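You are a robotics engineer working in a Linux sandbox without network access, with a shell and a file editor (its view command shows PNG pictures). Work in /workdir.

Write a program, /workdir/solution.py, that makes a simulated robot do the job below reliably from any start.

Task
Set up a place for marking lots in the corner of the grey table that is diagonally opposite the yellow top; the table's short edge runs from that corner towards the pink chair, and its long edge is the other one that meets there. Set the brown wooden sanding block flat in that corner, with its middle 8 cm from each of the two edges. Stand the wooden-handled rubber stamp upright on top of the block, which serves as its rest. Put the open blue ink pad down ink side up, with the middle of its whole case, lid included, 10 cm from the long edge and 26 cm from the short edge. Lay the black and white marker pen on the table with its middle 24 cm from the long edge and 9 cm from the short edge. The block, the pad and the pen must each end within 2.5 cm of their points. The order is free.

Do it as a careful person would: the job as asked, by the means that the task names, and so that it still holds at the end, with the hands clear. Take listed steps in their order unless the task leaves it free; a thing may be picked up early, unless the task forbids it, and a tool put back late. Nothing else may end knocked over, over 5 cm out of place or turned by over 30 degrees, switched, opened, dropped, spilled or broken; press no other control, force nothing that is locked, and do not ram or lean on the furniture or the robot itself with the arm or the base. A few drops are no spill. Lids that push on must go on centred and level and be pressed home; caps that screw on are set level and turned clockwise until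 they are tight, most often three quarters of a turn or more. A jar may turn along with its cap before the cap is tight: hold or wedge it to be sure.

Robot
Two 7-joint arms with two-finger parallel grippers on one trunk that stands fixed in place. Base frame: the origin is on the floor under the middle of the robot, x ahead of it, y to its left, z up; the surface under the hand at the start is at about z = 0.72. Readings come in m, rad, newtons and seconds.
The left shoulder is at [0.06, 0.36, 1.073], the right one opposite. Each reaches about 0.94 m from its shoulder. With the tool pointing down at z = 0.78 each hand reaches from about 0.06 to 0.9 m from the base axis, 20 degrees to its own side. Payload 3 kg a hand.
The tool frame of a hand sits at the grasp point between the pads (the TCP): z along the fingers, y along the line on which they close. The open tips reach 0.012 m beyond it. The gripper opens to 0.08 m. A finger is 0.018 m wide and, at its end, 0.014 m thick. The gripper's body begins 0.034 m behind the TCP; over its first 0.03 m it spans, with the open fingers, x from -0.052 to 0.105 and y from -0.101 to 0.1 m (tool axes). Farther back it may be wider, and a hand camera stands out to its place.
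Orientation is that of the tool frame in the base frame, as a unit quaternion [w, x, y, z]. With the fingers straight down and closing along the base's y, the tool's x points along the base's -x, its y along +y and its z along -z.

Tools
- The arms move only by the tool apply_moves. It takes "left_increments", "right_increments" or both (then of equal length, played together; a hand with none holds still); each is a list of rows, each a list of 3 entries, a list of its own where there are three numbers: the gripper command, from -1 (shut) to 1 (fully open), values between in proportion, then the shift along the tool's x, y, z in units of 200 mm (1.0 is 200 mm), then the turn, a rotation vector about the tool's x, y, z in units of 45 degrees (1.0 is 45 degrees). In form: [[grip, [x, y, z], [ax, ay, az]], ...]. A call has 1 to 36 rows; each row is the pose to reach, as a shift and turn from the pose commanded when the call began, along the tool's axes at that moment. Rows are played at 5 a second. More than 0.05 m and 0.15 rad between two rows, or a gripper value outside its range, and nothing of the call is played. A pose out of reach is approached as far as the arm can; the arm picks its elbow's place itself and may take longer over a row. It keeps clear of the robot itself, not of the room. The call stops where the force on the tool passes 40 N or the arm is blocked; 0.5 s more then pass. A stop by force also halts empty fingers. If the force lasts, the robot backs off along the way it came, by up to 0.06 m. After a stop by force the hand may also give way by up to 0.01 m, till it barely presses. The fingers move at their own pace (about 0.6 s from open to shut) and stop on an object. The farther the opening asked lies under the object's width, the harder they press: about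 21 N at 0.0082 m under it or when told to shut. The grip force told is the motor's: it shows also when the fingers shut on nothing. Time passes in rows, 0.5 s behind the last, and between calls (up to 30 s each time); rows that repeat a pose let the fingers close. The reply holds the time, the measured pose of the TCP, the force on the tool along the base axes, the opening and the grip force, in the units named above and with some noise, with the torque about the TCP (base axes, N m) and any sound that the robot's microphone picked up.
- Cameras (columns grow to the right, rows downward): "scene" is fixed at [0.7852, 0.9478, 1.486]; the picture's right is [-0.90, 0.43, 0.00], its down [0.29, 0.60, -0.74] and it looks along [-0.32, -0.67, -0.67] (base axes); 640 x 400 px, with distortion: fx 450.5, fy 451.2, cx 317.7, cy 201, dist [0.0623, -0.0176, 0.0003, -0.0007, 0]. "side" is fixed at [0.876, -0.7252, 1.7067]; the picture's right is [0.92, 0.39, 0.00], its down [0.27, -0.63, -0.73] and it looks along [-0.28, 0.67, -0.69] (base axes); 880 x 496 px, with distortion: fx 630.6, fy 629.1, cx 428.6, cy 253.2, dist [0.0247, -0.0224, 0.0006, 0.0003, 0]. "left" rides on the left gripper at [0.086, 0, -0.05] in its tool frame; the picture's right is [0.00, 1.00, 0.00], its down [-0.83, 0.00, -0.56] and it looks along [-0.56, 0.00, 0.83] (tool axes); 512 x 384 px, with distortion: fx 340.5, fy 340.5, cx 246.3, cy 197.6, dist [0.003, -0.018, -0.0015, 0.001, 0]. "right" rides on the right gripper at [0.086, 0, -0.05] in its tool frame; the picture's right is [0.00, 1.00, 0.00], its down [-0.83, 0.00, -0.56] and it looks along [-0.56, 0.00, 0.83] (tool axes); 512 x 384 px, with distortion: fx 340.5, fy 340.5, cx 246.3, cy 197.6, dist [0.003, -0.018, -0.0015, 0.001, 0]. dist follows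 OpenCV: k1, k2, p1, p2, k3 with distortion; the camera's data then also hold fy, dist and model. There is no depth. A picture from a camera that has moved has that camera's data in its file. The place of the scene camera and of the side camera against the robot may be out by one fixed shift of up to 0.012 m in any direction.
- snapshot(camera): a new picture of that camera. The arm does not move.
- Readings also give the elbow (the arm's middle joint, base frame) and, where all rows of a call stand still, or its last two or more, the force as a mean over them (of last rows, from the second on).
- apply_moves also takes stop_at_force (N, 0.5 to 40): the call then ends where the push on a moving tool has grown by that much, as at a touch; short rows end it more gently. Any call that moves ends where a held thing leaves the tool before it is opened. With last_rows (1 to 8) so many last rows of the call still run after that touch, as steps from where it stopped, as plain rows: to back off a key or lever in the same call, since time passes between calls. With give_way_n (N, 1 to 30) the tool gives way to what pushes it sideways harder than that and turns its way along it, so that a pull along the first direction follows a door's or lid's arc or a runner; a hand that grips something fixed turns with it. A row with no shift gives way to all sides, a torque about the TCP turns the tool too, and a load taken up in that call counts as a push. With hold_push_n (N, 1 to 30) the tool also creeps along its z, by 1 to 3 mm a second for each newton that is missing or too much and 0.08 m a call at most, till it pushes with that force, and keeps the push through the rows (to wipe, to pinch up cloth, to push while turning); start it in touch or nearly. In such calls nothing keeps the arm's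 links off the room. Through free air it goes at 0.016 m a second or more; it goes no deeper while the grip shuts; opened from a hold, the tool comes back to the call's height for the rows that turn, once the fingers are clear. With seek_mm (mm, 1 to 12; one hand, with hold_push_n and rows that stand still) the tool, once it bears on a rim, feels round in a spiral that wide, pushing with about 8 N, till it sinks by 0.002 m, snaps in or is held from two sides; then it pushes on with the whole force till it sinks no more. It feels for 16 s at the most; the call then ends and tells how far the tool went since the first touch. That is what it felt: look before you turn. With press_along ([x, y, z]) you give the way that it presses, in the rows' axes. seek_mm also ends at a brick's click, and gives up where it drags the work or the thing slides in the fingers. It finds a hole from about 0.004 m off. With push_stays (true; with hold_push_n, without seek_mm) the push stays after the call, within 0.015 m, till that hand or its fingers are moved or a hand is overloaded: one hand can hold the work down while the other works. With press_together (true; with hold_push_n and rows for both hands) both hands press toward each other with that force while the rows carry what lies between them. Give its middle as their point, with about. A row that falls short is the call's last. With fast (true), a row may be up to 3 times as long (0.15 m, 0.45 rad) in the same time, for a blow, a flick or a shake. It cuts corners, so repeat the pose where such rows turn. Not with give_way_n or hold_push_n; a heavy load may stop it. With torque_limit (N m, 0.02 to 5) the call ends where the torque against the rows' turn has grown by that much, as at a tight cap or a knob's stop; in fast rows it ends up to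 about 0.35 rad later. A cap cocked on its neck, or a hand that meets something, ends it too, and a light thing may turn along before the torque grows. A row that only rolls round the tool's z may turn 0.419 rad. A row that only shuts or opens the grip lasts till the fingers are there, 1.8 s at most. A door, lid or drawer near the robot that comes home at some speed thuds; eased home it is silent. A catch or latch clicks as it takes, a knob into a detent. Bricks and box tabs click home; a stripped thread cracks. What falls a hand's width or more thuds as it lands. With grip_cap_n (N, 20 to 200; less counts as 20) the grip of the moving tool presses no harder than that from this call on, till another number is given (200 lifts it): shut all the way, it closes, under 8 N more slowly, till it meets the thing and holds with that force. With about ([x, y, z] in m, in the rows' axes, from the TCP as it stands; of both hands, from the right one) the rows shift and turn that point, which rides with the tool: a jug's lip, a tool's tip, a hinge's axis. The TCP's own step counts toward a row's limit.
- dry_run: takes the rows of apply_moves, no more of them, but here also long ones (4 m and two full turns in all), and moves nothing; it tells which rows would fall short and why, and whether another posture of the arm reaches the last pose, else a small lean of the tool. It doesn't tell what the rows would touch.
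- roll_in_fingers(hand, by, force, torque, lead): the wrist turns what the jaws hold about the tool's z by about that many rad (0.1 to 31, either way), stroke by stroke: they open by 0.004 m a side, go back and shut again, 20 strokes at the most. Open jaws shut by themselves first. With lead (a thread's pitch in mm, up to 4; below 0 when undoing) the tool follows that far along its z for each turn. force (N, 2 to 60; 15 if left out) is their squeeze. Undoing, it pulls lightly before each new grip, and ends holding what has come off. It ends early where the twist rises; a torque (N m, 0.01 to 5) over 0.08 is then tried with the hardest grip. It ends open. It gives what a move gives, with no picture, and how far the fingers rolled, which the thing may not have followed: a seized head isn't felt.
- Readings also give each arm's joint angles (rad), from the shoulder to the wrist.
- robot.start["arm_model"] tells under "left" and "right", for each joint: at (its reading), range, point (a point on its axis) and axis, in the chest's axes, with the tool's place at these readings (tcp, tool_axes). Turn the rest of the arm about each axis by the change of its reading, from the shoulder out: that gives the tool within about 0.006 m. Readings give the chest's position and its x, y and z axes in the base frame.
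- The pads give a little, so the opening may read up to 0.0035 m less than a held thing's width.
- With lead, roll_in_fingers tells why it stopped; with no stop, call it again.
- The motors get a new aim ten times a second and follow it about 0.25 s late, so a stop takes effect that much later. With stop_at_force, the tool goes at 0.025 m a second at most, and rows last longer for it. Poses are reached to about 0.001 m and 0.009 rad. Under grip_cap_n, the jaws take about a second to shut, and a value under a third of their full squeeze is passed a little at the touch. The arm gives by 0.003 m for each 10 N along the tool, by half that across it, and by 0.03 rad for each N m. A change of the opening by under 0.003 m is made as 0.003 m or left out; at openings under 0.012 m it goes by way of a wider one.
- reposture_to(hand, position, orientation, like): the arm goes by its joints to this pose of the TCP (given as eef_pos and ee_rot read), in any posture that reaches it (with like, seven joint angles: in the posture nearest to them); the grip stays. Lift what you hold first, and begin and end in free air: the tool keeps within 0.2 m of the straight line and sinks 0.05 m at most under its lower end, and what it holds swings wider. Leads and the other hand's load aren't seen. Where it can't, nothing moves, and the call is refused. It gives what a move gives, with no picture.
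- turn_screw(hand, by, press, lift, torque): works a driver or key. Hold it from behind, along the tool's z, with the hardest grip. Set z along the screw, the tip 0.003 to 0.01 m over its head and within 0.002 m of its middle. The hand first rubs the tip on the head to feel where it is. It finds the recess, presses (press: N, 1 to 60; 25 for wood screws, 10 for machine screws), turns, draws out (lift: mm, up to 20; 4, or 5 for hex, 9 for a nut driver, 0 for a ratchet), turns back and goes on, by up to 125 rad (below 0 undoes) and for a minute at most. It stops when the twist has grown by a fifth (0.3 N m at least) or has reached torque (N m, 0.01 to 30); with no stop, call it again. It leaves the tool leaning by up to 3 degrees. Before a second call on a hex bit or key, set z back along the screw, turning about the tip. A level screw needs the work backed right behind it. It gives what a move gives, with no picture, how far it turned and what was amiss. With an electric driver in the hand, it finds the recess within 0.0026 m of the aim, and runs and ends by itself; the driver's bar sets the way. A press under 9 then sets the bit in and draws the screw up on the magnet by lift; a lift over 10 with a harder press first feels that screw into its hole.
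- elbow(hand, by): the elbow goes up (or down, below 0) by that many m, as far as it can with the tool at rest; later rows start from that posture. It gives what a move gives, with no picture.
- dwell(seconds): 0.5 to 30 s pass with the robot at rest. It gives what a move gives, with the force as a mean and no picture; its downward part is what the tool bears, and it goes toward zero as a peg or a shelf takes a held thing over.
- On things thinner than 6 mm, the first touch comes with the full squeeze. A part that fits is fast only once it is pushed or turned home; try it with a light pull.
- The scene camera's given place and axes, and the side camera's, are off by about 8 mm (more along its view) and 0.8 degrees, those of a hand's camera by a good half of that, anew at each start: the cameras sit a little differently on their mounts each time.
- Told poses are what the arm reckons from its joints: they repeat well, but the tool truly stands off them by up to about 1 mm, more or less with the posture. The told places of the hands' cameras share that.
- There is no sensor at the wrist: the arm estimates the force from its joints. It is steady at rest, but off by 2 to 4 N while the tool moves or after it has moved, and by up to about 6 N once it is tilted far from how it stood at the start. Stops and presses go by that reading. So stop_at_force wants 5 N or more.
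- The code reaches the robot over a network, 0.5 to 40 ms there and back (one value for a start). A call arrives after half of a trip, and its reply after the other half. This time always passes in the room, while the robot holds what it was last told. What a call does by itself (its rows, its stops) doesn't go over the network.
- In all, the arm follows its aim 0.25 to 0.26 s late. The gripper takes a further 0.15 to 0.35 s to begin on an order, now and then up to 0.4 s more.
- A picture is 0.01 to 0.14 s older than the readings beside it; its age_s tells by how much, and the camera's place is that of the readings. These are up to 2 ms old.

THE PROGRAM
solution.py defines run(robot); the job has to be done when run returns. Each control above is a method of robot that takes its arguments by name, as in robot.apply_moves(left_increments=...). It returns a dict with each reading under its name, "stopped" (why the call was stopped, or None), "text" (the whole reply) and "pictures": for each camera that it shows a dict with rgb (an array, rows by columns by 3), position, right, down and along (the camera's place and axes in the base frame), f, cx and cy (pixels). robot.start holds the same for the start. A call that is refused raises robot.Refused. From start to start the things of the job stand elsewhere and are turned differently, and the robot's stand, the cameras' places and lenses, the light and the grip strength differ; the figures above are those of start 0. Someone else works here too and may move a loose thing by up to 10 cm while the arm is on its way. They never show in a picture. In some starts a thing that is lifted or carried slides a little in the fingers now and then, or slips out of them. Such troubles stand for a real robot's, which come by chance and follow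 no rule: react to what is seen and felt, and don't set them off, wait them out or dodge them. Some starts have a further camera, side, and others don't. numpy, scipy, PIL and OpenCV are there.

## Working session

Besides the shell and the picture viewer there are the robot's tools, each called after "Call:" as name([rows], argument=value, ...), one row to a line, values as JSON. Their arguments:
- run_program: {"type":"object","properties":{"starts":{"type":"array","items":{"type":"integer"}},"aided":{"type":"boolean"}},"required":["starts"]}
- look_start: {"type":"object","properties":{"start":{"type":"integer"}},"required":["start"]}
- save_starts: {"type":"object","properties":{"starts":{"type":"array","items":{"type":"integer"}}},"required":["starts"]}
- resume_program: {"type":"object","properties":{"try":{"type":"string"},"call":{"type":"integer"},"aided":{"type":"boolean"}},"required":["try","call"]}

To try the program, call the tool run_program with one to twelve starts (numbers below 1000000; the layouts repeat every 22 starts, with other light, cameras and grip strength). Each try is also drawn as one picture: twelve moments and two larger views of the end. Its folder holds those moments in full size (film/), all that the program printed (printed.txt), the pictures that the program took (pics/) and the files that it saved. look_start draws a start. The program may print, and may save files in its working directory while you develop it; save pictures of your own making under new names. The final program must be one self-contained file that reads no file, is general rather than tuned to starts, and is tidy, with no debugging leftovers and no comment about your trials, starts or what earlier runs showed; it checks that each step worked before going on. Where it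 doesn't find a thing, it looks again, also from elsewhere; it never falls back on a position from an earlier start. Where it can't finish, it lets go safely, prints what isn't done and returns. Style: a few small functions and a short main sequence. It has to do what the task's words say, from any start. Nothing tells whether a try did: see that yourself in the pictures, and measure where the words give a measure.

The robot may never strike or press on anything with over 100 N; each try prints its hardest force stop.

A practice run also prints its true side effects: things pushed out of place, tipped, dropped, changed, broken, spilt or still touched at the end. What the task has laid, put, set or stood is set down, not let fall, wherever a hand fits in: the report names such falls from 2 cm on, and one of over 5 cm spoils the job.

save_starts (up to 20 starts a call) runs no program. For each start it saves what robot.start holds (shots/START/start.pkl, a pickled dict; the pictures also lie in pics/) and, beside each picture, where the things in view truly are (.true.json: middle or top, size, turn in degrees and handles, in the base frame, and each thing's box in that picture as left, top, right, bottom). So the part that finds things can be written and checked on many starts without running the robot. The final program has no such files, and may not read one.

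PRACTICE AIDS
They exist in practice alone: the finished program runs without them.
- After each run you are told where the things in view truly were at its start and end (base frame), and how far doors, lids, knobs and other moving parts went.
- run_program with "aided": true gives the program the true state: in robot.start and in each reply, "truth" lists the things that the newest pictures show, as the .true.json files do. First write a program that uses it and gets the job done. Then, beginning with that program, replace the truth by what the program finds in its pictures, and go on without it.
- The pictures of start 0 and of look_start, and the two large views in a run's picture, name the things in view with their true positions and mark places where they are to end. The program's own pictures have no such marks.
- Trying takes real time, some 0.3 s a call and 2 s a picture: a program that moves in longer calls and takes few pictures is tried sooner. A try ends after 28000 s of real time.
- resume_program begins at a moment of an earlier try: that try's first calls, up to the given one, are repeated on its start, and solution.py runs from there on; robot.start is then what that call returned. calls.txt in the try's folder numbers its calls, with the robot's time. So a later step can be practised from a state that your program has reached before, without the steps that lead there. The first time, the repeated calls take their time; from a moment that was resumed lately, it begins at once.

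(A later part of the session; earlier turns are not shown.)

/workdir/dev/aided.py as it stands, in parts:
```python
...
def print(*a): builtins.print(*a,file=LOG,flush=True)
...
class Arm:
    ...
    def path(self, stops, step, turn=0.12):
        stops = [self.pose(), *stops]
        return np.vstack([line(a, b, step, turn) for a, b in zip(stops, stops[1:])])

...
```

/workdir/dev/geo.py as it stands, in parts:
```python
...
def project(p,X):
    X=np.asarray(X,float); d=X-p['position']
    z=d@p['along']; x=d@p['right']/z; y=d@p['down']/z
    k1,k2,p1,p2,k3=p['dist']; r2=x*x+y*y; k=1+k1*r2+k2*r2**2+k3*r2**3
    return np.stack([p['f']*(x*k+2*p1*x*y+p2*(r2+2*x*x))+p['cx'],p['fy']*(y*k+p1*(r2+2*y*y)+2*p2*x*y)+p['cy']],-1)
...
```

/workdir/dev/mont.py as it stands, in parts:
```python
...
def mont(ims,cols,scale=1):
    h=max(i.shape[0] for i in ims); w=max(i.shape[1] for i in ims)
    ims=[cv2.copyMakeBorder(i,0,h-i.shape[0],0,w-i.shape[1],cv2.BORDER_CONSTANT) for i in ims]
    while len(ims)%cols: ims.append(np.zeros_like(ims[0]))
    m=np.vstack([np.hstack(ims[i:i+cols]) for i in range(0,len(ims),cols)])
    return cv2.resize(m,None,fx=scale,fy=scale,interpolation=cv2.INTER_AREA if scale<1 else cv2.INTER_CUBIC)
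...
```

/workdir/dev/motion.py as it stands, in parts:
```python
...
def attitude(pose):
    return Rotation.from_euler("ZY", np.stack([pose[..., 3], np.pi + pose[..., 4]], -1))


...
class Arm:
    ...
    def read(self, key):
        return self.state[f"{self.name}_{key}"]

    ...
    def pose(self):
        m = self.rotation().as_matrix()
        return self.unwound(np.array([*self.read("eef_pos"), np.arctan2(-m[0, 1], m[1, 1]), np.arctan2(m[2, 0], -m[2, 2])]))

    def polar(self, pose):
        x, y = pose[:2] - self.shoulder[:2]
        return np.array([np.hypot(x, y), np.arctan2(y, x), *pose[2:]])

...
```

```bash
cd /workdir && cat dev/motion.py > solution.py && cat >> solution.py <<'EOF'

ELBOWS=[]
def log(*a): pass
def swing(arm, pose):
    az = arm.polar(pose)[1]
    like = [-arm.side * az, 0.3, 0, 1.8, 0, 1.0, arm.side * (pose[3] - az)]
    t = arm.state["clock"]
    try:
        arm.state = arm.robot.reposture_to(hand=arm.name, position=pose[:3].tolist(), orientation=np.roll(attitude(pose).as_quat(), 1).tolist(), like=like)
    except arm.robot.Refused as e:
        print("refused", pose, str(e)[:200]); return
    print(arm.name[0], pose.round(2), np.round(arm.read("joint angles"),1), np.round(arm.read("elbow"),2), "%.4f %.3f"%(np.abs(arm.pose()-pose)[:3].max(),np.abs(arm.pose()-pose)[3:].max()), round(arm.state["clock"],1), arm.state["stopped"] or "")
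def run(robot):
    L, R = Arm(robot, "left", 1), Arm(robot, "right", -1)
    for arm in (L, R): swing(arm, np.array([0.565, 0.6*arm.side, 1.04, 0, 0]))
    for arm in (L, R):
        for x, y, z, tilt in [(0.66, 0.27, 1.08, 5), (0.44, 0.18, 1.12, 25)]:
            swing(arm, np.array([x, y * arm.side, z, 0, np.radians(tilt)]))
        if arm is L:
            for p in ([0.92,0.35,0.96,-3.316,0.7],[0.896,0.349,0.96,-0.175,-0.35],[0.29,-0.29,0.96,0,0],[0.35,-0.06,0.96,-2.3,0.7],[0.35,-0.06,0.96,0.785,0]): swing(arm, np.array(p))
        else:
            for p in ([0.29,-0.29,0.96,0,0.26],[0.72,-0.18,0.96,2.4,0],[0.45,-0.27,0.96,-1.2,0]): swing(arm, np.array(p))
        swing(arm, np.array([0.565, 0.6*arm.side, 1.04, 0, 0]))
    print(arm.state["text"][-350:])
EOF
```

```text
(no output)
```

Call:
run_program(starts=[6], aided=true)

```text
start 6: the program ran to its end; ended at 49 s after 16 calls; force stops 0; side effects: none; picture: runs/014_start6/film.png
truly, at the start (base frame, m): sanding block middle [0.749, 0.271, 0.735], turned 170.0 degrees; work table top [0.896, 0.08, 0.72], turned 135.0 degrees; ink pad middle [0.653, 0.09, 0.728], turned 135.0 degrees; marker pen middle [0.672, -0.247, 0.729], turned 135.0 degrees; rubber stamp middle [0.488, -0.318, 0.759], turned 124.0 degrees; lot card middle [0.601, -0.368, 0.72], turned -135.0 degrees; red cord lock plunger middle [0.701, -0.404, 0.73], slid to -0.0 (shut 0.0, open 0.003); cord lock middle [0.708, -0.401, 0.73], turned -157.0 degrees; cord lock middle [0.682, -0.428, 0.73], turned -119.0 degrees; white cord lock plunger middle [0.679, -0.434, 0.73], slid to -0.0 (shut 0.0, open 0.003); red cord lock plunger middle [0.737, -0.396, 0.73], slid to -0.0 (shut 0.0, open 0.003); cord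 lock middle [0.744, -0.396, 0.73], turned 176.0 degrees; white cord lock plunger middle [0.723, -0.423, 0.73], slid to -0.0 (shut 0.0, open 0.003); cord lock middle [0.73, -0.422, 0.73], turned -176.0 degrees; cord lock middle [0.706, -0.442, 0.73], turned -83.0 degrees; green cord lock plunger middle [0.707, -0.449, 0.73], slid to -0.0 (shut 0.0, open 0.003)
truly, at the end (base frame, m): sanding block middle [0.749, 0.271, 0.735], turned 170.0 degrees; work table top [0.896, 0.08, 0.72], turned 135.0 degrees; ink pad middle [0.653, 0.09, 0.728], turned 135.0 degrees; marker pen middle [0.672, -0.247, 0.729], turned 135.0 degrees; rubber stamp middle [0.488, -0.318, 0.759], turned 124.0 degrees; cord lock middle [0.702, -0.494, 0.73], turned -36.0 degrees; green cord lock plunger middle [0.683, -0.471, 0.73], slid to -0.0 (shut 0.0, open 0.003); white cord lock plunger middle [0.708, -0.498, 0.73], slid to -0.0 (shut 0.0, open 0.003); cord lock middle [0.68, -0.464, 0.73], turned -65.0 degrees; cord lock middle [0.738, -0.503, 0.73], turned -2.0 degrees; cord lock middle [0.717, -0.472, 0.73], turned -25.0 degrees; white cord lock plunger middle [0.679, -0.434, 0.73], slid to -0.0 (shut 0.0, open 0.003); white cord lock plunger middle [0.724, -0.475, 0.73], slid to -0.0 (shut 0.0, open 0.003); green cord lock plunger middle [0.707, -0.449, 0.73], slid to -0.0 (shut 0.0, open 0.003); cord lock middle [0.682, -0.428, 0.73], turned -119.0 degrees; cord lock middle [0.706, -0.442, 0.73], turned -83.0 degrees
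truly, parts that move: red cord lock plunger slides from 0 (shut) to 3 (open) mm: -0 at the start, -0 to -0 on the way, -0 at the end; white cord lock plunger slides from 0 (shut) to 3 (open) mm: -0 at the start, -0 to -0 on the way, -0 at the end; green cord lock plunger slides from 0 (shut) to 3 (open) mm: -0 at the start, -0 to -0 on the way, -0 at the end; kitchen scale tare button slides from 0 (shut) to 2 (open) mm: -0 at the start, -0 to -0 on the way, -0 at the end
l [0.56 0.6  1.04 0.   0.  ] [-0.4  0.1 -0.   2.1  0.   1.  -0.4] [0.15 0.4  1.38] 0.0008 0.000 1.9 
r [ 0.56 -0.6   1.04  0.    0.  ] [-0.2  0.1 -0.2  2.1  0.   1.  -0.5] [ 0.15 -0.4   1.38] 0.0009 0.004 3.6 
l [0.66 0.27 1.08 0.   0.09] [ 0.1  0.2  0.1  1.7 -0.   1.3  0.2] [0.21 0.34 1.36] 0.0004 0.002 5.3 
l [0.44 0.18 1.12 0.   0.44] [ 0.7 -0.2 -0.3  2.1  0.1  1.6  0.4] [0.09 0.36 1.4 ] 0.0002 0.003 7.0 
l [ 0.92  0.35  0.96 -3.32  0.7 ] [-0.4  1.   0.5  1.3 -0.6  0.3 -3.1] [0.35 0.43 1.19] 0.0003 0.002 12.3 
l [ 0.9   0.35  0.96 -0.18 -0.35] [-0.   0.9  0.   1.1  0.1  0.8 -0.2] [0.36 0.36 1.2 ] 0.0007 0.005 16.8 
l [ 0.29 -0.29  0.96  0.    0.  ] [ 1.2  0.5  0.   1.6 -0.   1.   1.2] [0.14 0.14 1.3 ] 0.0003 0.002 19.5 
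l [ 0.35 -0.06  0.96 -2.3   0.7 ] [ 1.5  0.2 -0.3  2.1 -0.6  1.2 -0.8] [0.1  0.22 1.36] 0.0002 0.004 23.0 
l [ 0.35 -0.06  0.96  0.78  0.  ] [ 1.3  0.  -0.4  2.3  0.   0.8  1.7] [0.11 0.28 1.38] 0.0002 0.003 27.1 
l [0.56 0.6  1.04 0.   0.  ] [-0.3  0.1 -0.1  2.1  0.   1.  -0.4] [0.15 0.4  1.38] 0.0004 0.002 30.7 
r [ 0.66 -0.27  1.08  0.    0.09] [0.1 0.2 0.  1.7 0.  1.3 0.1] [ 0.21 -0.34  1.36] 0.0017 0.002 33.0 
r [ 0.44 -0.18  1.12  0.    0.44] [ 0.7 -0.2 -0.3  2.1  0.1  1.6  0.4] [ 0.09 -0.36  1.4 ] 0.0002 0.001 35.3 
r [ 0.29 -0.29  0.96  0.    0.26] [-0.3 -0.8  0.7  2.9  0.5  1.2 -0.2] [-0.1  -0.25  1.33] 0.0005 0.004 37.6 
r [ 0.72 -0.18  0.96  2.4   0.  ] [ 0.2  0.5  0.   1.6 -0.   1.  -2.1] [ 0.28 -0.3   1.31] 0.0002 0.004 41.1 
r [ 0.45 -0.27  0.96 -1.2   0.  ] [-0.3 -0.3  0.6  2.7  0.2  0.7  1.2] [ 0.04 -0.31  1.39] 0.0006 0.003 46.4 
r [ 0.56 -0.6   1.04  0.    0.  ] [-0.5  0.1  0.1  2.1 -0.   1.  -0.4] [ 0.15 -0.41  1.38] 0.0007 0.002 49.3 
t_wrist_force: [-0.6, 1.1, -1.1]
right_torque: [-0.11, -0.05, 0.03]
right_grip_width: 0.0799
right_gripper_force: 0.0
right_joint angles: [-0.531, 0.068, 0.089, 2.068, -0.009, 1.007, -0.438]
right_elbow: [0.1531, -0.4061, 1.3832]
chest position: [-0.0001, -0.0001, 1.0729]
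chest axes: [[1.0, -0.0001, 0.0], [0.0001, 1.0, 0.0001], [0.0, -0.0001, 1.0]]
```

```bash
cd /workdir && cat > dev/data.py <<'EOF'
import pickle,glob,numpy as np
N={"sanding block": "block", "rubber stamp": "stamp", "ink pad": "pad", "marker pen": "pen"}
def runs(pat='runs/0*/log.pkl'): return sorted(glob.glob(pat))
def load(f): return pickle.load(open(f,'rb'))
def truth(e):
    T={}
    for t in e['truth']:
        if t['name'] in N: T[N[t['name']]]=np.array([*t['centre'][:2],t['foot_top_z'][0],np.radians(t['yaw']),t['tilt']])
        if t['name']=='work table':
            h=np.radians(t['yaw']+180); R=np.array([[np.cos(h),-np.sin(h)],[np.sin(h),np.cos(h)]])
            T['table']=np.r_[np.array(t['top'][:2])-R@[0.3675,0.61],0.72,h]
    return T
EOF
python3 - <<'EOF'
import sys,cv2; sys.path.insert(0,'dev')
from data import *; from mont import mont
ims=[]
fs=[f for f in runs() if f[5:8] in('008','009','010')]
seen=set()
for f in fs:
    s=f.split('start')[1].split('/')[0]
    if s in seen: continue
    seen.add(s)
    L=load(f)
    for i in (1,4):
        im=L[i]['pic']['rgb'][:,:,::-1].copy(); cv2.putText(im,s,(3,30),0,1,(0,255,255),2); ims.append(im)
cv2.imwrite('tmp/a.png',mont(ims,6,0.62)); print(len(ims))
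EOF
```

```text
32
```

View /workdir/tmp/a.png

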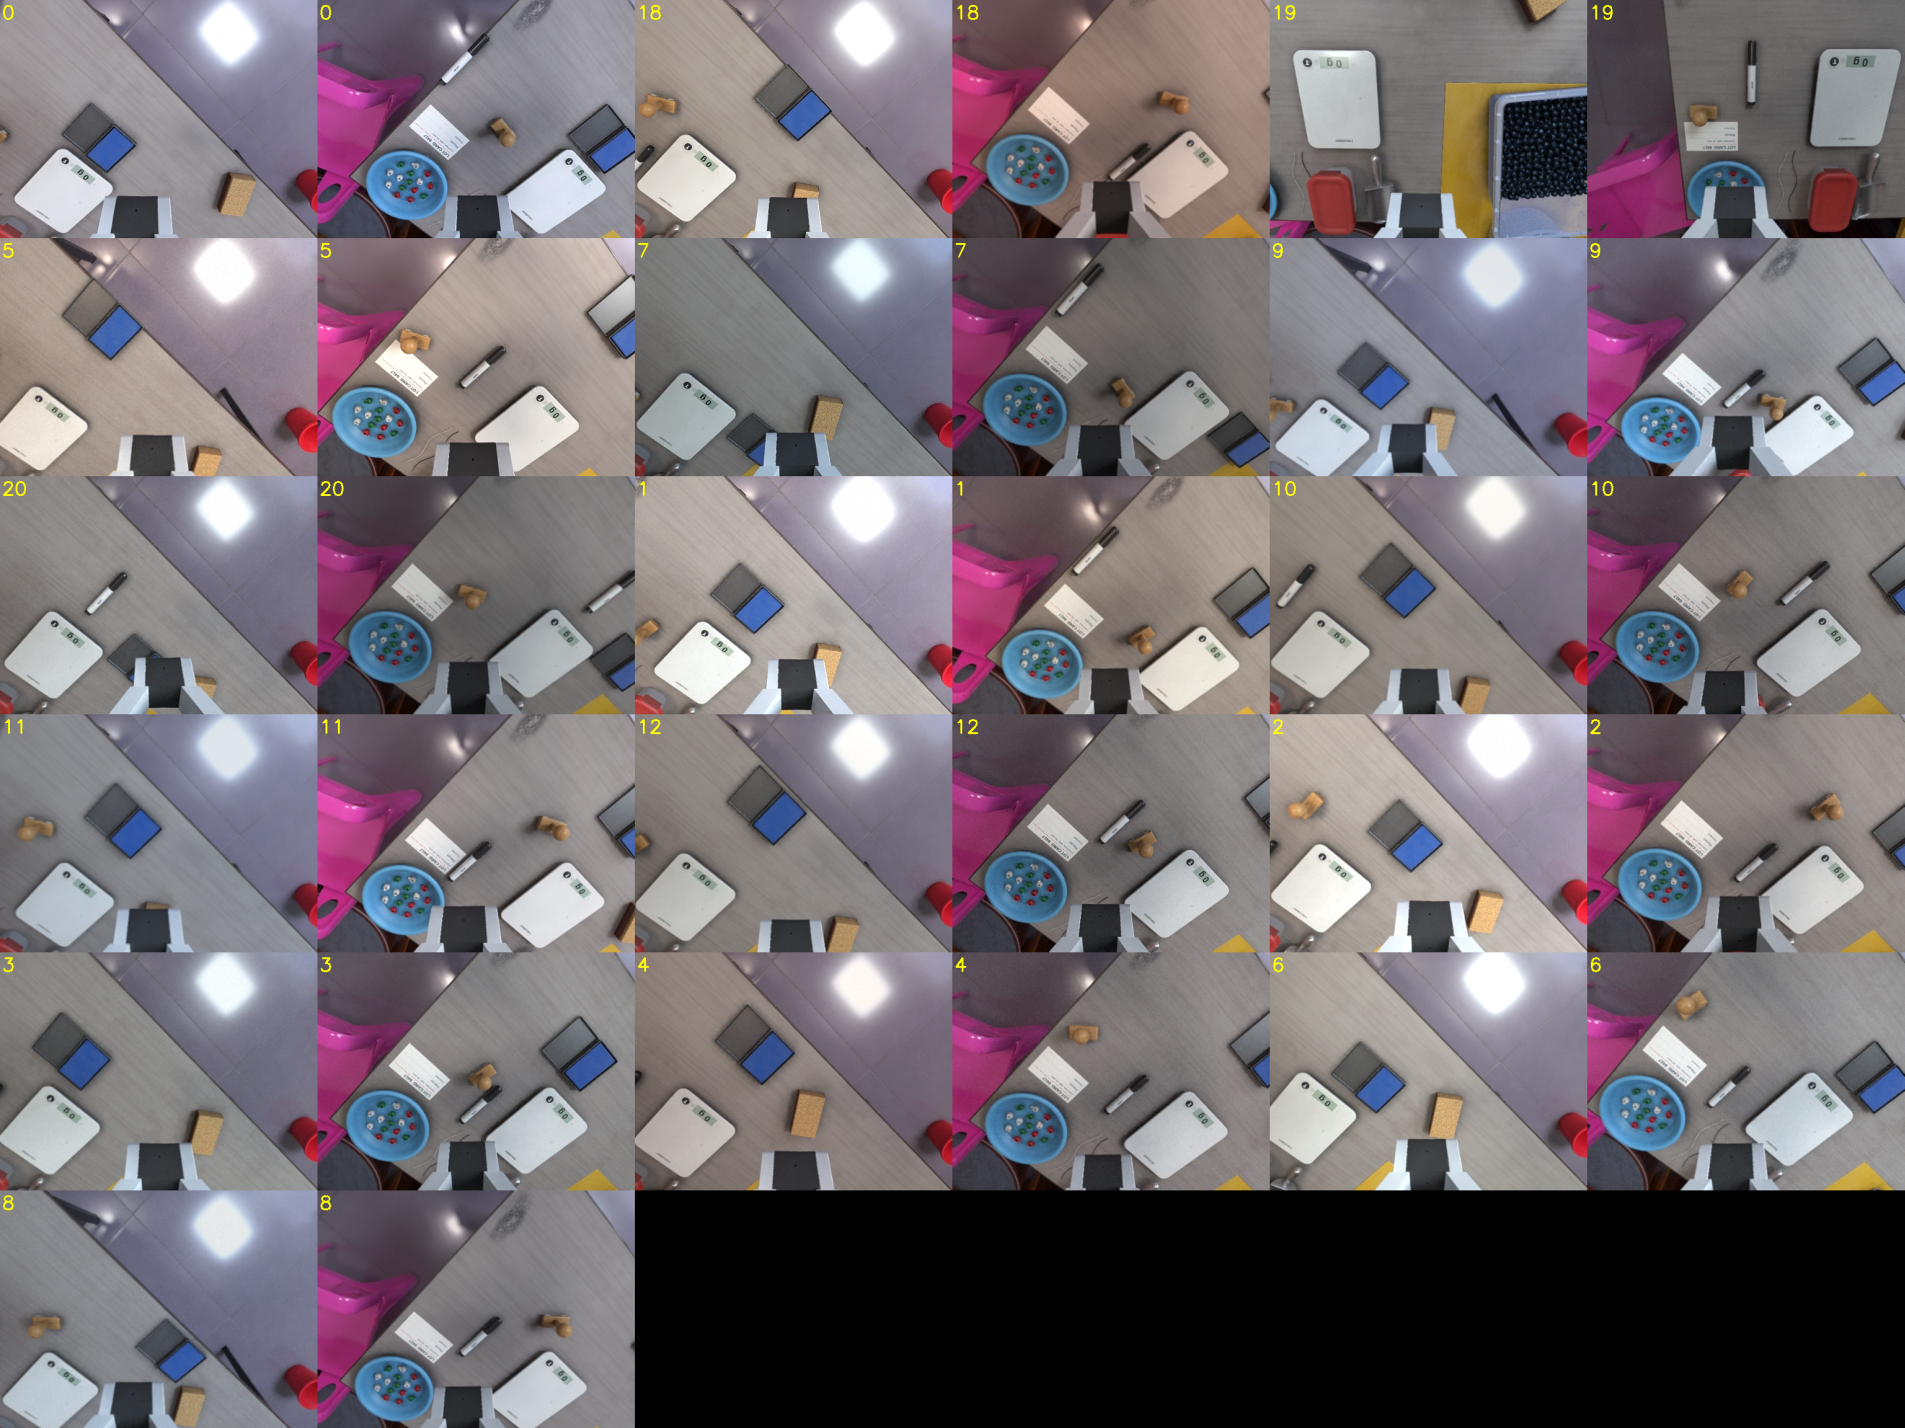

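```bash
cd /workdir && cat > dev/colours.py <<'EOF'
import sys,cv2,pickle; sys.path.insert(0,'dev')
from data import *; from geo import *
def put(P,pl):
    c,s=np.cos(pl[3]),np.sin(pl[3]); P=np.asarray(P,float)
    return P@np.array([[c,s,0],[-s,c,0],[0,0,1]])+pl[:3]
def grid(x0,x1,y0,y1,z,n=7):
    X,Y=np.meshgrid(np.linspace(x0,x1,n),np.linspace(y0,y1,n)); return np.c_[X.ravel(),Y.ravel(),np.full(n*n,z)]
parts={'cork':('block',grid(-.04,.04,-.018,.018,.03)),'knob':('stamp',grid(-.005,.005,-.005,.005,.064)),'sbase':('stamp',np.r_[grid(.018,.024,-.007,.007,.018,4),grid(-.024,-.018,-.007,.007,.018,4)]),
'ink':('pad',grid(-.035,.035,-.052,-.02,.014)),'lid':('pad',grid(-.035,.035,.02,.05,.004)),'cap':('pen',grid(.028,.055,-.002,.002,.009)),'barrel':('pen',grid(-.05,.005,-.002,.002,.009)),
'table':('table',np.r_[grid(.02,.3,.14,.3,0,9),grid(.02,.28,.3,.9,0,9)]),'floorL':('table',grid(-.15,-.03,0,.9,0,11)),'floorS':('table',grid(0,.35,-.15,-.03,0,9)),'scale':('table',grid(.37,.47,.35,.46,.018)),
'yellow':('table',grid(.4,.65,.65,.69,0)),'dish':('table',grid(.55,.56,.06,.12,.02)),'pink':('table',grid(.55,.7,-.15,-.05,0)),'stain':('table',grid(.04,.07,.02,.05,0))}
S={k:[] for k in parts}; drift=[]
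for f in runs():
    L=load(f); tb=[truth(e)['table'] for e in L if 'table' in truth(e)][0]
    ref={}
    for arm in('left','right'):
        px=[]
        for e in [e for e in L[:6] if e['arm']==arm]:
            uv=project(e['pic'],grid(.45,.85,-.3,.3,.72,40)).round().astype(int); ok=(uv>=0).all(1)&(uv[:,0]<512)&(uv[:,1]<280)
            px.append(e['pic']['rgb'][uv[ok,1],uv[ok,0]])
        ref[arm]=np.median(np.vstack(px),0)
    for e in L:
        if e['tag'].split()[0] in('lifted','carried'): continue
        T=truth(e); T['table']=tb; im=np.log((cv2.GaussianBlur(e['pic']['rgb'].astype(np.float32),(0,0),1.2)+8)/(ref[e['arm']]+8))
        for k,(n,P) in parts.items():
            if n not in T or (n!='table' and T[n][4]>3): continue
            X=put(P,T[n]); 
            if ((X-e['pic']['position'])@e['pic']['along']).min()<0.02: continue
            uv=project(e['pic'],X).round().astype(int); ok=(uv>=0).all(1)&(uv[:,0]<512)&(uv[:,1]<280)
            if ok.sum()<12: continue
            c=im[uv[ok,1],uv[ok,0]]; v=np.c_[c.mean(1),c[:,0]-c[:,1],c[:,2]-c[:,1]]
            S[k].append((np.median(v,0),v,e['tag'].split()[0]=='survey'))
for k,l in S.items():
  for sv in (True,False):
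    m=np.array([a for a,_,s in l if s==sv])
    if len(m)<5: continue
    print(f"{k:7s}{'S' if sv else 'c'} n={len(m):3d}",' | '.join(nm+' '+' '.join('%5.2f'%x for x in np.percentile(m[:,i],[1,10,50,90,99])) for i,nm in enumerate(('lum','r-g','b-g'))))
EOF
python3 dev/colours.py
```

```text
Traceback (most recent call last):
  File "/workdir/dev/colours.py", line 18, in <module>
    for e in [e for e in L[:6] if e['arm']==arm]:
                                  ~^^^^^^^
KeyError: 'arm'
```

```bash
cd /workdir && sed -i "s#def runs(pat='runs/0\*/log.pkl'): return sorted(glob.glob(pat))#def runs(pat='runs/0*/log.pkl'): return [f for f in sorted(glob.glob(pat)) if f[5:8]>='008']#" dev/data.py && python3 dev/colours.py
```

```text
cork   S n= 62 lum -0.40 -0.31 -0.10  0.07  0.15 | r-g -0.00  0.15  0.18  0.21  0.24 | b-g -0.37 -0.36 -0.33 -0.31 -0.01
cork   c n=139 lum -0.59 -0.38 -0.09  0.06  0.16 | r-g -0.15 -0.02  0.15  0.18  0.21 | b-g -0.35 -0.34 -0.31  0.00  0.28
knob   S n= 83 lum -0.35 -0.24 -0.10  0.09  0.16 | r-g -0.10  0.03  0.21  0.23  0.25 | b-g -0.40 -0.39 -0.36 -0.06  0.04
knob   c n=100 lum -0.77 -0.63 -0.21  0.03  0.14 | r-g -0.21 -0.03  0.20  0.23  0.25 | b-g -0.39 -0.38 -0.35  0.01  0.29
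sbase  S n= 92 lum -0.44 -0.33 -0.17 -0.01  0.05 | r-g -0.00  0.18  0.21  0.23  0.25 | b-g -0.41 -0.39 -0.35 -0.30 -0.01
sbase  c n=113 lum -0.81 -0.48 -0.27 -0.06  0.04 | r-g -0.42  0.02  0.21  0.24  0.25 | b-g -0.42 -0.39 -0.37 -0.06  0.55
ink    S n=117 lum -0.50 -0.43 -0.33 -0.20 -0.06 | r-g -0.53 -0.50 -0.48 -0.40  0.00 | b-g  0.00  0.52  0.56  0.58  0.60
ink    c n=112 lum -0.65 -0.49 -0.36 -0.11  0.02 | r-g -0.52 -0.50 -0.44  0.01  0.04 | b-g -0.08 -0.01  0.55  0.58  0.62
lid    S n=129 lum -0.68 -0.51 -0.34  0.08  0.24 | r-g -0.09 -0.08 -0.04 -0.01  0.00 | b-g -0.02 -0.01  0.02  0.04  0.05
lid    c n=106 lum -0.82 -0.71 -0.53 -0.12  0.03 | r-g -0.08 -0.05 -0.02 -0.00  0.07 | b-g -0.12 -0.01  0.01  0.04  0.07
cap    S n= 99 lum -1.31 -1.18 -0.97 -0.64 -0.26 | r-g -0.07 -0.05 -0.03 -0.00  0.03 | b-g -0.01  0.00  0.03  0.05  0.06
cap    c n=138 lum -1.38 -1.24 -1.08 -0.69 -0.00 | r-g -0.08 -0.07 -0.05 -0.00  0.13 | b-g -0.30  0.01  0.05  0.08  0.10
barrel S n= 92 lum -0.19  0.11  0.35  0.48  0.53 | r-g -0.07 -0.07 -0.06 -0.03 -0.01 | b-g -0.02 -0.00  0.01  0.03  0.05
barrel c n= 94 lum -0.40 -0.05  0.33  0.44  0.52 | r-g -0.11 -0.08 -0.07 -0.02  0.03 | b-g -0.05 -0.01  0.02  0.04  0.08
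table  S n=216 lum -0.21 -0.09  0.02  0.10  0.18 | r-g -0.05 -0.02 -0.01  0.01  0.01 | b-g -0.04 -0.02 -0.01  0.01  0.03
table  c n=230 lum -0.70 -0.49 -0.06  0.06  0.15 | r-g -0.11 -0.05 -0.01  0.00  0.02 | b-g -0.04 -0.02 -0.00  0.04  0.16
floorL S n=141 lum -0.50 -0.16 -0.07  0.18  0.26 | r-g -0.05 -0.04  0.00  0.01  0.02 | b-g -0.01  0.10  0.13  0.15  0.16
floorL c n= 32 lum -0.32 -0.29 -0.01  0.11  0.21 | r-g -0.28 -0.02 -0.01  0.02  0.12 | b-g -0.24 -0.03 -0.01  0.14  0.41
floorS S n=118 lum -0.75 -0.60 -0.42  0.05  0.12 | r-g -0.02 -0.00  0.06  0.08  0.09 | b-g -0.03 -0.01  0.09  0.10  0.12
floorS c n= 37 lum -0.73 -0.67 -0.51 -0.32  0.02 | r-g -0.34 -0.08 -0.03  0.17  0.26 | b-g -0.02  0.01  0.09  0.19  0.44
scale  S n= 82 lum  0.24  0.28  0.39  0.52  0.56 | r-g -0.08 -0.07 -0.05 -0.04 -0.03 | b-g -0.04 -0.01  0.01  0.04  0.05
scale  c n= 61 lum -0.48 -0.34  0.25  0.48  0.57 | r-g -0.07 -0.07 -0.04  0.13  0.15 | b-g -0.30 -0.22  0.01  0.03  0.05
yellow S n=  8 lum -0.20 -0.19 -0.14 -0.11 -0.11 | r-g  0.15  0.15  0.16  0.16  0.16 | b-g -0.83 -0.81 -0.77 -0.72 -0.72
yellow c n= 21 lum -0.54 -0.45 -0.34 -0.20 -0.14 | r-g -0.02 -0.01  0.18  0.19  0.20 | b-g -1.10 -1.07 -0.82  0.03  0.03
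dish   S n= 72 lum -0.48 -0.45 -0.33 -0.23 -0.06 | r-g -0.54 -0.51 -0.49 -0.48 -0.47 | b-g  0.21  0.22  0.24  0.25  0.26
dish   c n= 37 lum -0.64 -0.43 -0.20 -0.03  0.05 | r-g -0.53 -0.52 -0.48  0.02  0.03 | b-g -0.04 -0.03  0.23  0.24  0.26
pink   S n= 65 lum -0.30 -0.26 -0.17 -0.12 -0.05 | r-g -0.01  0.91  0.94  0.96  1.00 | b-g -0.02  0.63  0.66  0.68  0.77
pink   c n= 19 lum -0.40 -0.34 -0.16  0.11  0.28 | r-g -0.04 -0.02  0.01  1.18  1.23 | b-g -0.04 -0.03 -0.02  0.87  0.88
stain  S n= 75 lum -0.57 -0.32 -0.05  0.06  0.08 | r-g -0.01 -0.00  0.01  0.16  0.19 | b-g -0.32 -0.27 -0.03 -0.01  0.01
stain  c n= 55 lum -1.16 -0.58 -0.32 -0.08  0.21 | r-g -0.38 -0.03  0.01  0.06  0.22 | b-g -0.31 -0.07 -0.02  0.02  0.54
```

```bash
cd /workdir && python3 - <<'EOF'
import sys,cv2; sys.path.insert(0,'dev')
from data import *; from geo import *; from mont import mont
ims=[]
for f in ['runs/009_start7/log.pkl','runs/010_start2/log.pkl','runs/010_start11/log.pkl','runs/009_start19/log.pkl']:
    L=load(f); row=[[],[]]
    es=L[-6:]+[e for e in L if e['tag']=='after stamp'][-1:]
    tb=truth([e for e in L if e['tag']=='after stamp'][-1])['block']
    for e in es:
        uv=project(e['pic'],tb[:3]+[0,0,.05])
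        if not(20<uv[0]<492 and 20<uv[1]<300): continue
        h=60 if e['tag']=='survey' else 130
        rgb=e['pic']['rgb'].astype(np.float32); ref=np.median([x['pic']['rgb'][:280] for x in L if x['arm']==e['arm'] and 'hover' in x['tag']],axis=(0,1,2))
        im=np.log((cv2.GaussianBlur(rgb,(0,0),1.2)+8)/(ref+8)); w=im[...,0]-im[...,2]
        cut=lambda a:cv2.resize(cv2.getRectSubPix(a,(2*h,2*h),tuple(map(float,uv))),(240,240),interpolation=cv2.INTER_CUBIC)
        row[0].append(cut(e['pic']['rgb'][:,:,::-1].copy())); row[1].append(cut(cv2.applyColorMap(np.clip((w-0.3)/0.4*255,0,255).astype(np.uint8),cv2.COLORMAP_JET)))
    for r in row: ims+=(r+[np.zeros((240,240,3),np.uint8)]*3)[:3]
cv2.imwrite('tmp/a.png',mont(ims,6,1))
EOF
```

```text
(no output)
```

View /workdir/tmp/a.png

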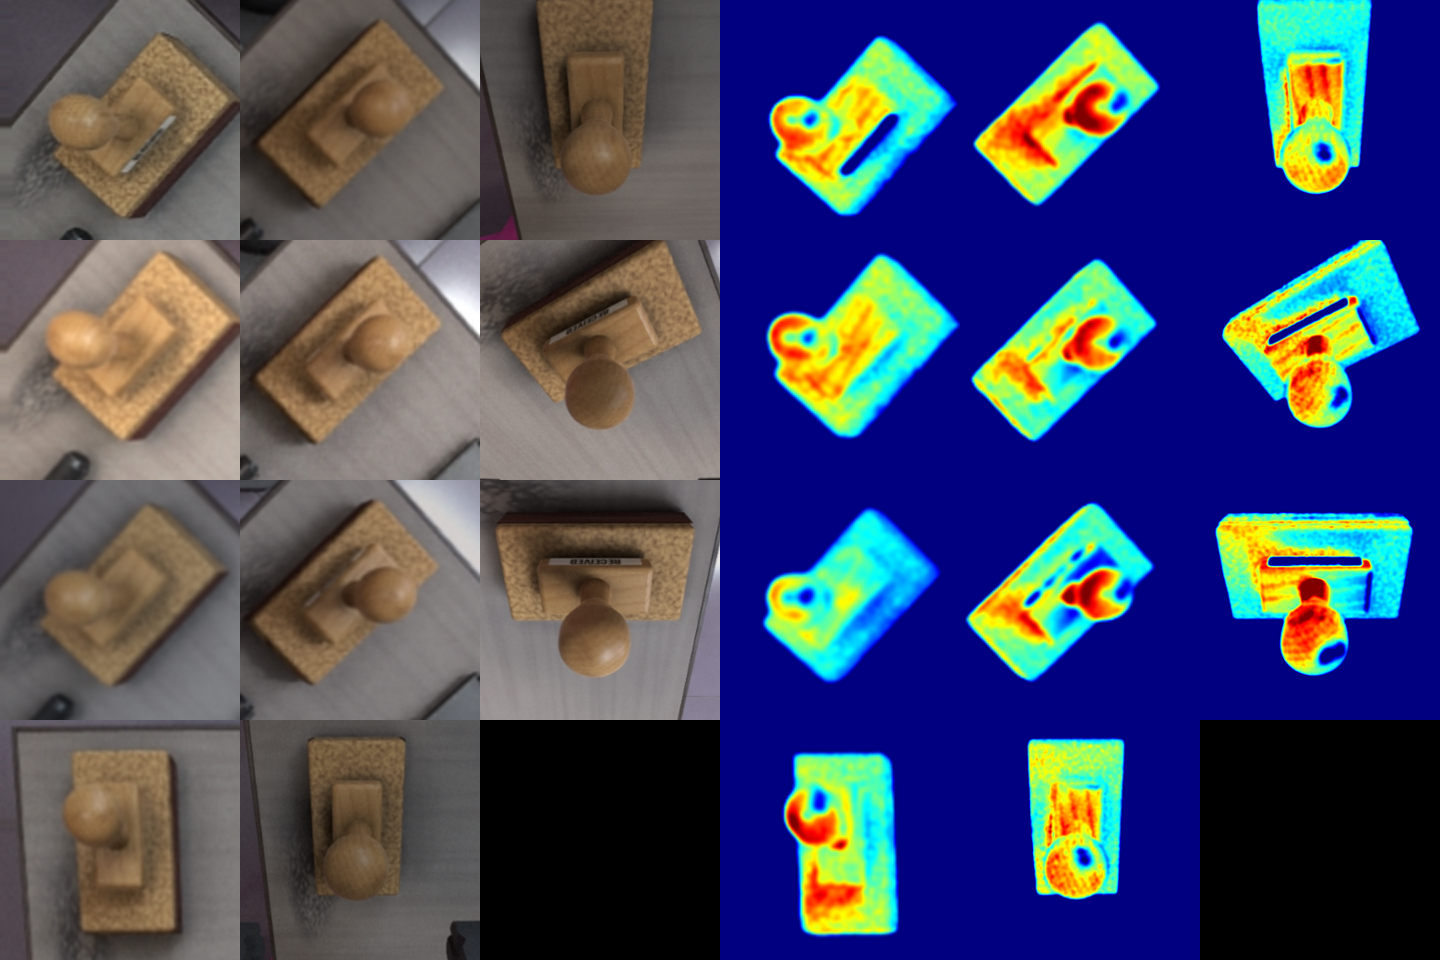

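```bash
cd /workdir && cat > dev/vision.py <<'EOF'
import itertools
from collections import namedtuple

import cv2
import numpy as np
from scipy.spatial.transform import Rotation

TABLE_Z = 0.72
CELL = 0.004
FINGERTIP = np.array([0.009, 0, 0.012])

# Colour classes as ranges of log brightness, log red/green and log blue/green against the table's grey, and their softness.
COLOURS = {
    "bare": ([-0.6, -0.09, -0.07], [0.25, 0.07, 0.055], 0.04),
    "wood": ([-1.4, 0.06, -0.6], [0.7, 0.42, -0.17], 0.1),
    "ink": ([-1.4, -1.0, 0.33], [0.5, -0.22, 1.0], 0.1),
    "yellow": ([-0.8, 0.0, -1.6], [0.5, 0.35, -0.62], 0.1),
    "pink": ([-0.8, 0.6, 0.4], [0.5, 1.6, 1.3], 0.1),
}


def wrap(angle, period=2 * np.pi):
    return (angle + period / 2) % period - period / 2


def lattice(low, high, step):
    axes = [np.linspace(a, b, int(np.ceil((b - a) / step - 1e-6)) + 1) for a, b in zip(low, high)]
    return np.stack(np.meshgrid(*axes, indexing="ij"), -1).reshape(-1, len(axes))


def placed(points, place):
    """Points given in the frame of a place [x, y, z, yaw], or of many places, in the base frame."""
    x, y, z = np.asarray(points, np.float32).T
    px, py, pz, yaw = np.asarray(place, np.float32).T[..., None] if np.ndim(place) > 1 else place
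    return np.stack([px + x * np.cos(yaw) - y * np.sin(yaw), py + x * np.sin(yaw) + y * np.cos(yaw), pz + z], -1)


GRID = lattice([-0.2, -0.8, TABLE_Z], [1.4 - CELL, 0.8 - CELL, TABLE_Z], CELL).reshape(400, 400, 3)


class View:
    def __init__(self, picture, opening):
        self.lens = np.array([[picture["f"], 0, picture["cx"]], [0, picture["fy"], picture["cy"]], [0, 0, 1]])
        self.axes = np.array([picture["right"], picture["down"], picture["along"]])
        self.position, self.opening = np.array(picture["position"], float), opening
        rgb = cv2.undistort(np.ascontiguousarray(picture["rgb"]), self.lens, np.array(picture["dist"], float))
        self.logs = np.log(cv2.GaussianBlur(rgb.astype(np.float32), (0, 0), 1) + 8)
        self.maps = {"logs": self.logs}

    def develop(self, grey, tip, fingertip):
        ray = np.linalg.solve(self.lens, [*tip, 1]) @ self.axes
        self.position = fingertip - ray * ((fingertip - self.position) @ ray) / (ray @ ray)
        red, green, blue = cv2.split(self.logs - np.float32(grey))
        colour = np.dstack([(red + green + blue) / 3, red - green, blue - green])
        rows, columns = np.indices(red.shape)
        beside = np.abs(columns - tip[0]) - self.opening / 2 * self.lens[0, 0] / 0.095
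        colour[(rows > tip[1] - 8) & (beside > -14) & (beside < 130)] = np.nan
        colour[:3] = colour[-3:] = colour[:, :4] = colour[:, -4:] = np.nan
        self.maps = {"light": colour[..., 0] / 0.25, "dark": colour[..., 0] / -0.35}
        for name, (low, high, soft) in COLOURS.items():
            self.maps[name] = np.clip(np.minimum(colour - low, high - colour).min(-1) / soft + 0.5, 0, 1).astype(np.float32)
        return self

    def sample(self, channel, points):
        """The map's values where an array [n, m, 3] of points appears; nan where they can't be seen."""
        image = (np.float32(points) - np.float32(self.position)) @ np.float32(self.lens @ self.axes).T
        pixels = image[..., :2] / np.maximum(image[..., 2:], 1e-4)
        return cv2.remap(self.maps[channel], pixels, None, cv2.INTER_LINEAR, borderValue=(np.nan,) * 3)


def calibrate(views):
    """The table's grey and the pixel of the shut fingers' tip, from several views of one camera."""
    ahead = lattice([0.45, -0.3, TABLE_Z], [0.8, 0.3, TABLE_Z], 0.01)[None]
    grey = np.nanmedian(np.hstack([view.sample("logs", ahead) for view in views])[0], axis=0)
    light = np.max([view.logs.mean(-1) for view in views], axis=0)
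    middle = int(views[0].lens[0, 2])
    row = 265 + np.argmin(np.gradient(light[265:345, middle - 10:middle + 10].mean(1)))
    slope = np.gradient(light[row + 6:row + 20].mean(0))
    left, right = middle - 60 + np.argmin(slope[middle - 60:middle]), middle + np.argmax(slope[middle:middle + 60])
    return grey, ((left + right) / 2, row)


def mean_seen(values, axis=0):
    return np.nansum(values, axis) / np.maximum(np.isfinite(values).sum(axis), 1e-9)


def mosaic(views, channel, height=0.0):
    layers = np.array([view.sample(channel, GRID + [0, 0, height]) for view in views])
    return np.where(np.isfinite(layers).any(0), mean_seen(layers), np.nan).astype(np.float32)


Table = namedtuple("Table", "corner short long")


def find_table(views):
    """The corner opposite the yellow top, with the directions of the short and the long edge from it."""
    yellow, pink = (GRID[mosaic(views, colour) > 0.6] for colour in ("yellow", "pink"))
    if min(len(yellow), len(pink)) < 30:
        return None
    slopes = np.nan_to_num(np.dstack(np.gradient(mosaic(views, "bare"))))
    steep = np.linalg.norm(slopes, axis=-1) > 0.05
    points, slopes = GRID[steep][:, :2], slopes[steep]

    def edge(angle):
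        inward = np.array([np.cos(angle), np.sin(angle)])
        votes = np.bincount(((points @ inward + 2) / 0.001).astype(int), slopes @ inward, 4000)
        votes = np.convolve(votes, np.hanning(25), "same") * CELL
        return votes.max(), (votes.argmax() + 0.5) * 0.001 - 2, inward

    edges = [edge(angle) for angle in np.radians(np.arange(0, 360, 0.25))]
    square = np.reshape([length for length, _, _ in edges], (4, -1))
    sides = edges[np.argmax((square ** 2).sum(0))::square.shape[1]]
    corners = [(a[1] * a[2] + b[1] * b[2], a[2], b[2]) for a, b in zip(sides, sides[1:] + sides[:1]) if min(a[0], b[0]) > 0.15]
    if not corners:
        return None
    corner, *ways = max(corners, key=lambda c: np.linalg.norm(c[0] - np.median(yellow, 0)[:2]))
    long, short = sorted(ways, key=lambda way: way @ (np.median(pink, 0)[:2] - corner))
    return Table(corner, short, long)


def on_table(table, u, v, z=TABLE_Z):
    return np.array([*(table.corner + u * table.short + v * table.long), z])


def table_area(table, margin=0.0):
    u, v = ((GRID[..., :2] - table.corner) @ way for way in (table.short, table.long))
    return (u > margin) & (u < 0.7) & (v > margin) & (v < 1.2)


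Outline = namedtuple("Outline", "channel points normals top foot")


def rectangle(channel, length, width, top, foot, x=0.0, y=0.0):
    points, normals = [], []
    for normal in np.array([[1, 0], [-1, 0], [0, 1], [0, -1]]):
        half = np.array([length, width]) / 2
        side = half * normal[::-1]
        count = int(np.abs(side).sum() / 0.007) + 1
        points += [[x, y] + half * normal + side * t for t in (np.arange(count) + 0.5) / count * 1.6 - 0.8]
        normals += [normal] * count
    return Outline(channel, np.array(points), np.array(normals), top, foot)


def circle(channel, radius, height):
    normals = np.array([[np.cos(a), np.sin(a)] for a in np.arange(16) * np.pi / 8])
    return Outline(channel, radius * normals, normals, height, height)


KNOB = circle("wood", 0.0165, 0.062)
OUTLINES = {
    "block": [rectangle("wood", 0.11, 0.061, 0.029, 0.002)],
    "pad": [rectangle("ink", 0.099, 0.06, 0.015, 0.015, y=-0.0355), rectangle("dark", 0.112, 0.073, 0.008, 0.002, y=0.0365)],
    "pen": [rectangle("dark", 0.05, 0.019, 0.009, 0.009, x=0.0425), rectangle("light", 0.078, 0.016, 0.009, 0.009, x=-0.022)],
    "stamp": [KNOB, rectangle("wood", 0.062, 0.032, 0.018, 0.002)],
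}


def match(views, outlines, places, depths):
    """For each place, how well the pictures show these outlines there: near 1 for a clear step all round."""
    scores, seen = [], []
    for channel, points, normals, top, foot in outlines:
        probes = [np.c_[points + side * depth * normals, np.full(len(points), z)] for side, z in [(-1, top), (1, top), (1, foot)] for depth in depths]
        probes, steps = placed(np.vstack(probes), places), []
        for view in views:
            inside, beside, below = np.split(view.sample(channel, probes), 3, axis=1)
            steps.append(np.clip(inside - np.minimum(beside, below), -1, 1))
        steps = np.hstack(steps)
        scores.append(np.nansum(steps, 1) / (np.isfinite(steps).sum(1) + 0.1 * len(points) * len(depths)))
    return (np.mean(scores, 0) + np.min(scores, 0)) / 2


def refine(views, outlines, place, span=0.008):
    depths = (0.0012, 0.003, 0.005)
    while span > 0.0004:
        places = place + lattice([-1, -1, 0, -1], [1, 1, 0, 1], 0.5) * [span, span, 0, 16 * span]
        scores = match(views, outlines, places, depths)
        place, span = places[scores.argmax()], span / 2
    return place, scores.max()


def search(views, outlines, area, z):
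    """The best place for the outlines among the cells of the area, for a thing that stands at height z."""
    first = outlines[0]
    layer = np.nan_to_num(mosaic(views, first.channel, z + first.top - TABLE_Z))
    scale = np.ptp(first.points, axis=0).min() / CELL / 3
    blobs = np.where(area, cv2.GaussianBlur(layer, (0, 0), scale) - cv2.GaussianBlur(layer, (0, 0), 2 * scale), -9)[::2, ::2]
    seeds = GRID[::2, ::2].reshape(-1, 3)[np.argsort(-blobs, axis=None)[:120]]
    places = []
    for yaw in np.radians(np.arange(0, 360, 10)):
        middles = seeds - placed([*first.points.mean(0), TABLE_Z - z], [0, 0, 0, yaw])
        places.append(np.c_[middles, np.full(len(seeds), yaw)])
    places = np.vstack(places)
    best = places[np.argsort(-match(views, outlines, places, (0.006,)))[:4]]
    return max((refine(views, outlines, place) for place in best), key=lambda found: found[1])
EOF
cat > dev/evalv.py <<'EOF'
import sys,time; sys.path.insert(0,'dev')
from data import *
from vision import *
def attitude(pose): return Rotation.from_euler("ZY", [pose[3], np.pi + pose[4]])
def views_of(L):
    V=[View(e['pic'],e['width']) for e in L]; cal={}
    for arm in('left','right'): cal[arm]=calibrate([v for v,e in zip(V[:6],L) if e['arm']==arm])
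    for v,e in zip(V,L): v.develop(*cal[e['arm']], e['pose'][:3]+attitude(e['pose']).apply(FINGERTIP))
    return V,cal
PER={'block':np.pi,'stamp':np.pi,'pad':2*np.pi,'pen':2*np.pi}
if __name__=='__main__':
  for f in runs():
    L=load(f)[:6]; t0=time.time(); V,cal=views_of(L); T={}
    for e in L: T.update(truth(e))
    tb=find_table(V); o=f[5:-8].ljust(12)+' '.join('%5.1f,%d'%cal[a][1] for a in cal)
    if tb is None: print(o,'no table'); continue
    tt=T['table']; err=[np.linalg.norm(on_table(tb,u,v)-placed([u,v,0],tt))*1000 for u,v in((.08,.08),(.1,.26),(.24,.09))]
    o+=' tb %.0f %.0f %.0f'%tuple(err)
    for n in OUTLINES:
        p,s=search(V,OUTLINES[n],table_area(tb,-0.01),TABLE_Z)
        o+=' |%s %.2f %4.1f %3.0f'%(n[:3],s,np.linalg.norm(p[:2]-T[n][:2])*1000,np.degrees(wrap(p[3]-T[n][3],PER[n])))
    print(o,'%.1fs'%(time.time()-t0))
EOF
python3 dev/evalv.py; python3 - <<'EOF'
import json,glob,numpy as np
D=np.array([[*j['dist'][:4],j['f'],j['cx'],j['cy']] for j in (json.load(open(f)) for f in glob.glob('/workdir/shots/*/pics/000_left.json')+glob.glob('/workdir/shots/*/pics/000_right.json'))]); print(D.min(0),D.max(0))
EOF
```

```text
008_start0  220.0,316 258.0,315 tb 4 5 4 |blo 0.91  6.3   0 |pad 0.50  2.6   1 |pen 0.93  6.1  -1 |sta 0.61  4.3  -2 1.6s
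008_start18 246.5,318 256.5,293 tb 7 6 6 |blo 0.87  2.9  -1 |pad 0.54  3.0   1 |pen 0.79  5.4  -1 |sta 0.47  4.8   1 1.6s
008_start19 243.5,312 237.5,301 tb 2 3 2 |blo 0.89  2.7  -1 |pad 0.47  7.8   1 |pen 0.92  5.0  -1 |sta 0.51  3.8  -1 1.5s
008_start5  245.0,318 250.5,330 tb 11 11 12 |blo 0.86  6.6   0 |pad 0.48  5.2  -0 |pen 0.76 14.2  -2 |sta 0.46 14.2  -1 1.6s
008_start7  259.5,314 237.5,302 tb 3 3 3 |blo 0.91  5.1   1 |pad 0.62  3.4   0 |pen 0.93  3.2   0 |sta 0.57  3.5  -0 1.7s
008_start9  222.5,300 235.0,287 tb 2 3 3 |blo 0.89  1.7   0 |pad 0.46  5.2   1 |pen 0.73  9.2   1 |sta 0.50  3.0  -8 1.7s
009_start19 243.5,312 237.5,301 tb 0 1 1 |blo 0.89  3.4  -0 |pad 0.48  7.6   1 |pen 0.93  3.7   1 |sta 0.52  3.9  -0 1.8s
009_start20 263.5,293 243.0,300 tb 2 2 2 |blo 0.87 14.8   1 |pad 0.58  2.0   2 |pen 0.71  2.4   1 |sta 0.55  3.8   1 1.7s
009_start7  259.5,314 237.5,302 tb 3 3 3 |blo 0.92  5.3   0 |pad 0.62  3.0  -0 |pen 0.93  3.2  -0 |sta 0.59  4.0   1 1.7s
010_start1  260.5,295 254.0,310 tb 5 5 5 |blo 0.89  7.6  -0 |pad 0.49  2.3   2 |pen 0.92  4.5   0 |sta 0.54  1.3   8 1.8s
010_start10 240.5,311 221.5,314 tb 2 2 2 |blo 0.87  9.0   0 |pad 0.51  5.1   1 |pen 0.89  7.4   0 |sta 0.52  6.7   4 1.6s
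010_start11 239.5,314 236.5,309 tb 2 2 2 |blo 0.82  5.9   0 |pad 0.59  4.0   1 |pen 0.88  5.4  -0 |sta 0.53  5.5   7 1.7s
010_start12 251.0,331 238.5,306 tb 4 4 4 |blo 0.87  2.0   0 |pad 0.60  2.1  -0 |pen 0.91  2.1  -1 |sta 0.56  1.6  -4 1.5s
010_start2  257.5,301 244.5,294 tb 5 5 5 |blo 0.88  8.3  -1 |pad 0.53  7.2   2 |pen 0.80  8.5   2 |sta 0.59  8.1  -3 1.7s
010_start3  257.5,308 241.5,305 tb 1 1 0 |blo 0.91  6.7   0 |pad 0.46  6.6   1 |pen 0.83  7.6   0 |sta 0.49  4.8   7 1.7s
010_start4  257.5,321 242.5,326 tb 5 6 6 |blo 0.88  4.9   0 |pad 0.51  4.2   1 |pen 0.70  3.8  -0 |sta 0.51  2.7   7 1.6s
010_start6  253.0,301 232.5,308 tb 2 2 2 |blo 0.90  3.8   0 |pad 0.64  3.7   1 |pen 0.90  4.1  -0 |sta 0.61  1.9   0 1.6s
010_start8  216.0,309 234.5,316 tb 5 3 5 |blo 0.87  9.2   0 |pad 0.64  3.9   1 |pen 0.85  2.9   0 |sta 0.61  4.2  -6 1.8s
[ 3.000e-03 -1.800e-02 -1.500e-03  1.000e-03  3.405e+02  2.463e+02
  1.976e+02] [ 3.000e-03 -1.800e-02 -1.500e-03  1.000e-03  3.405e+02  2.463e+02
  1.976e+02]
```

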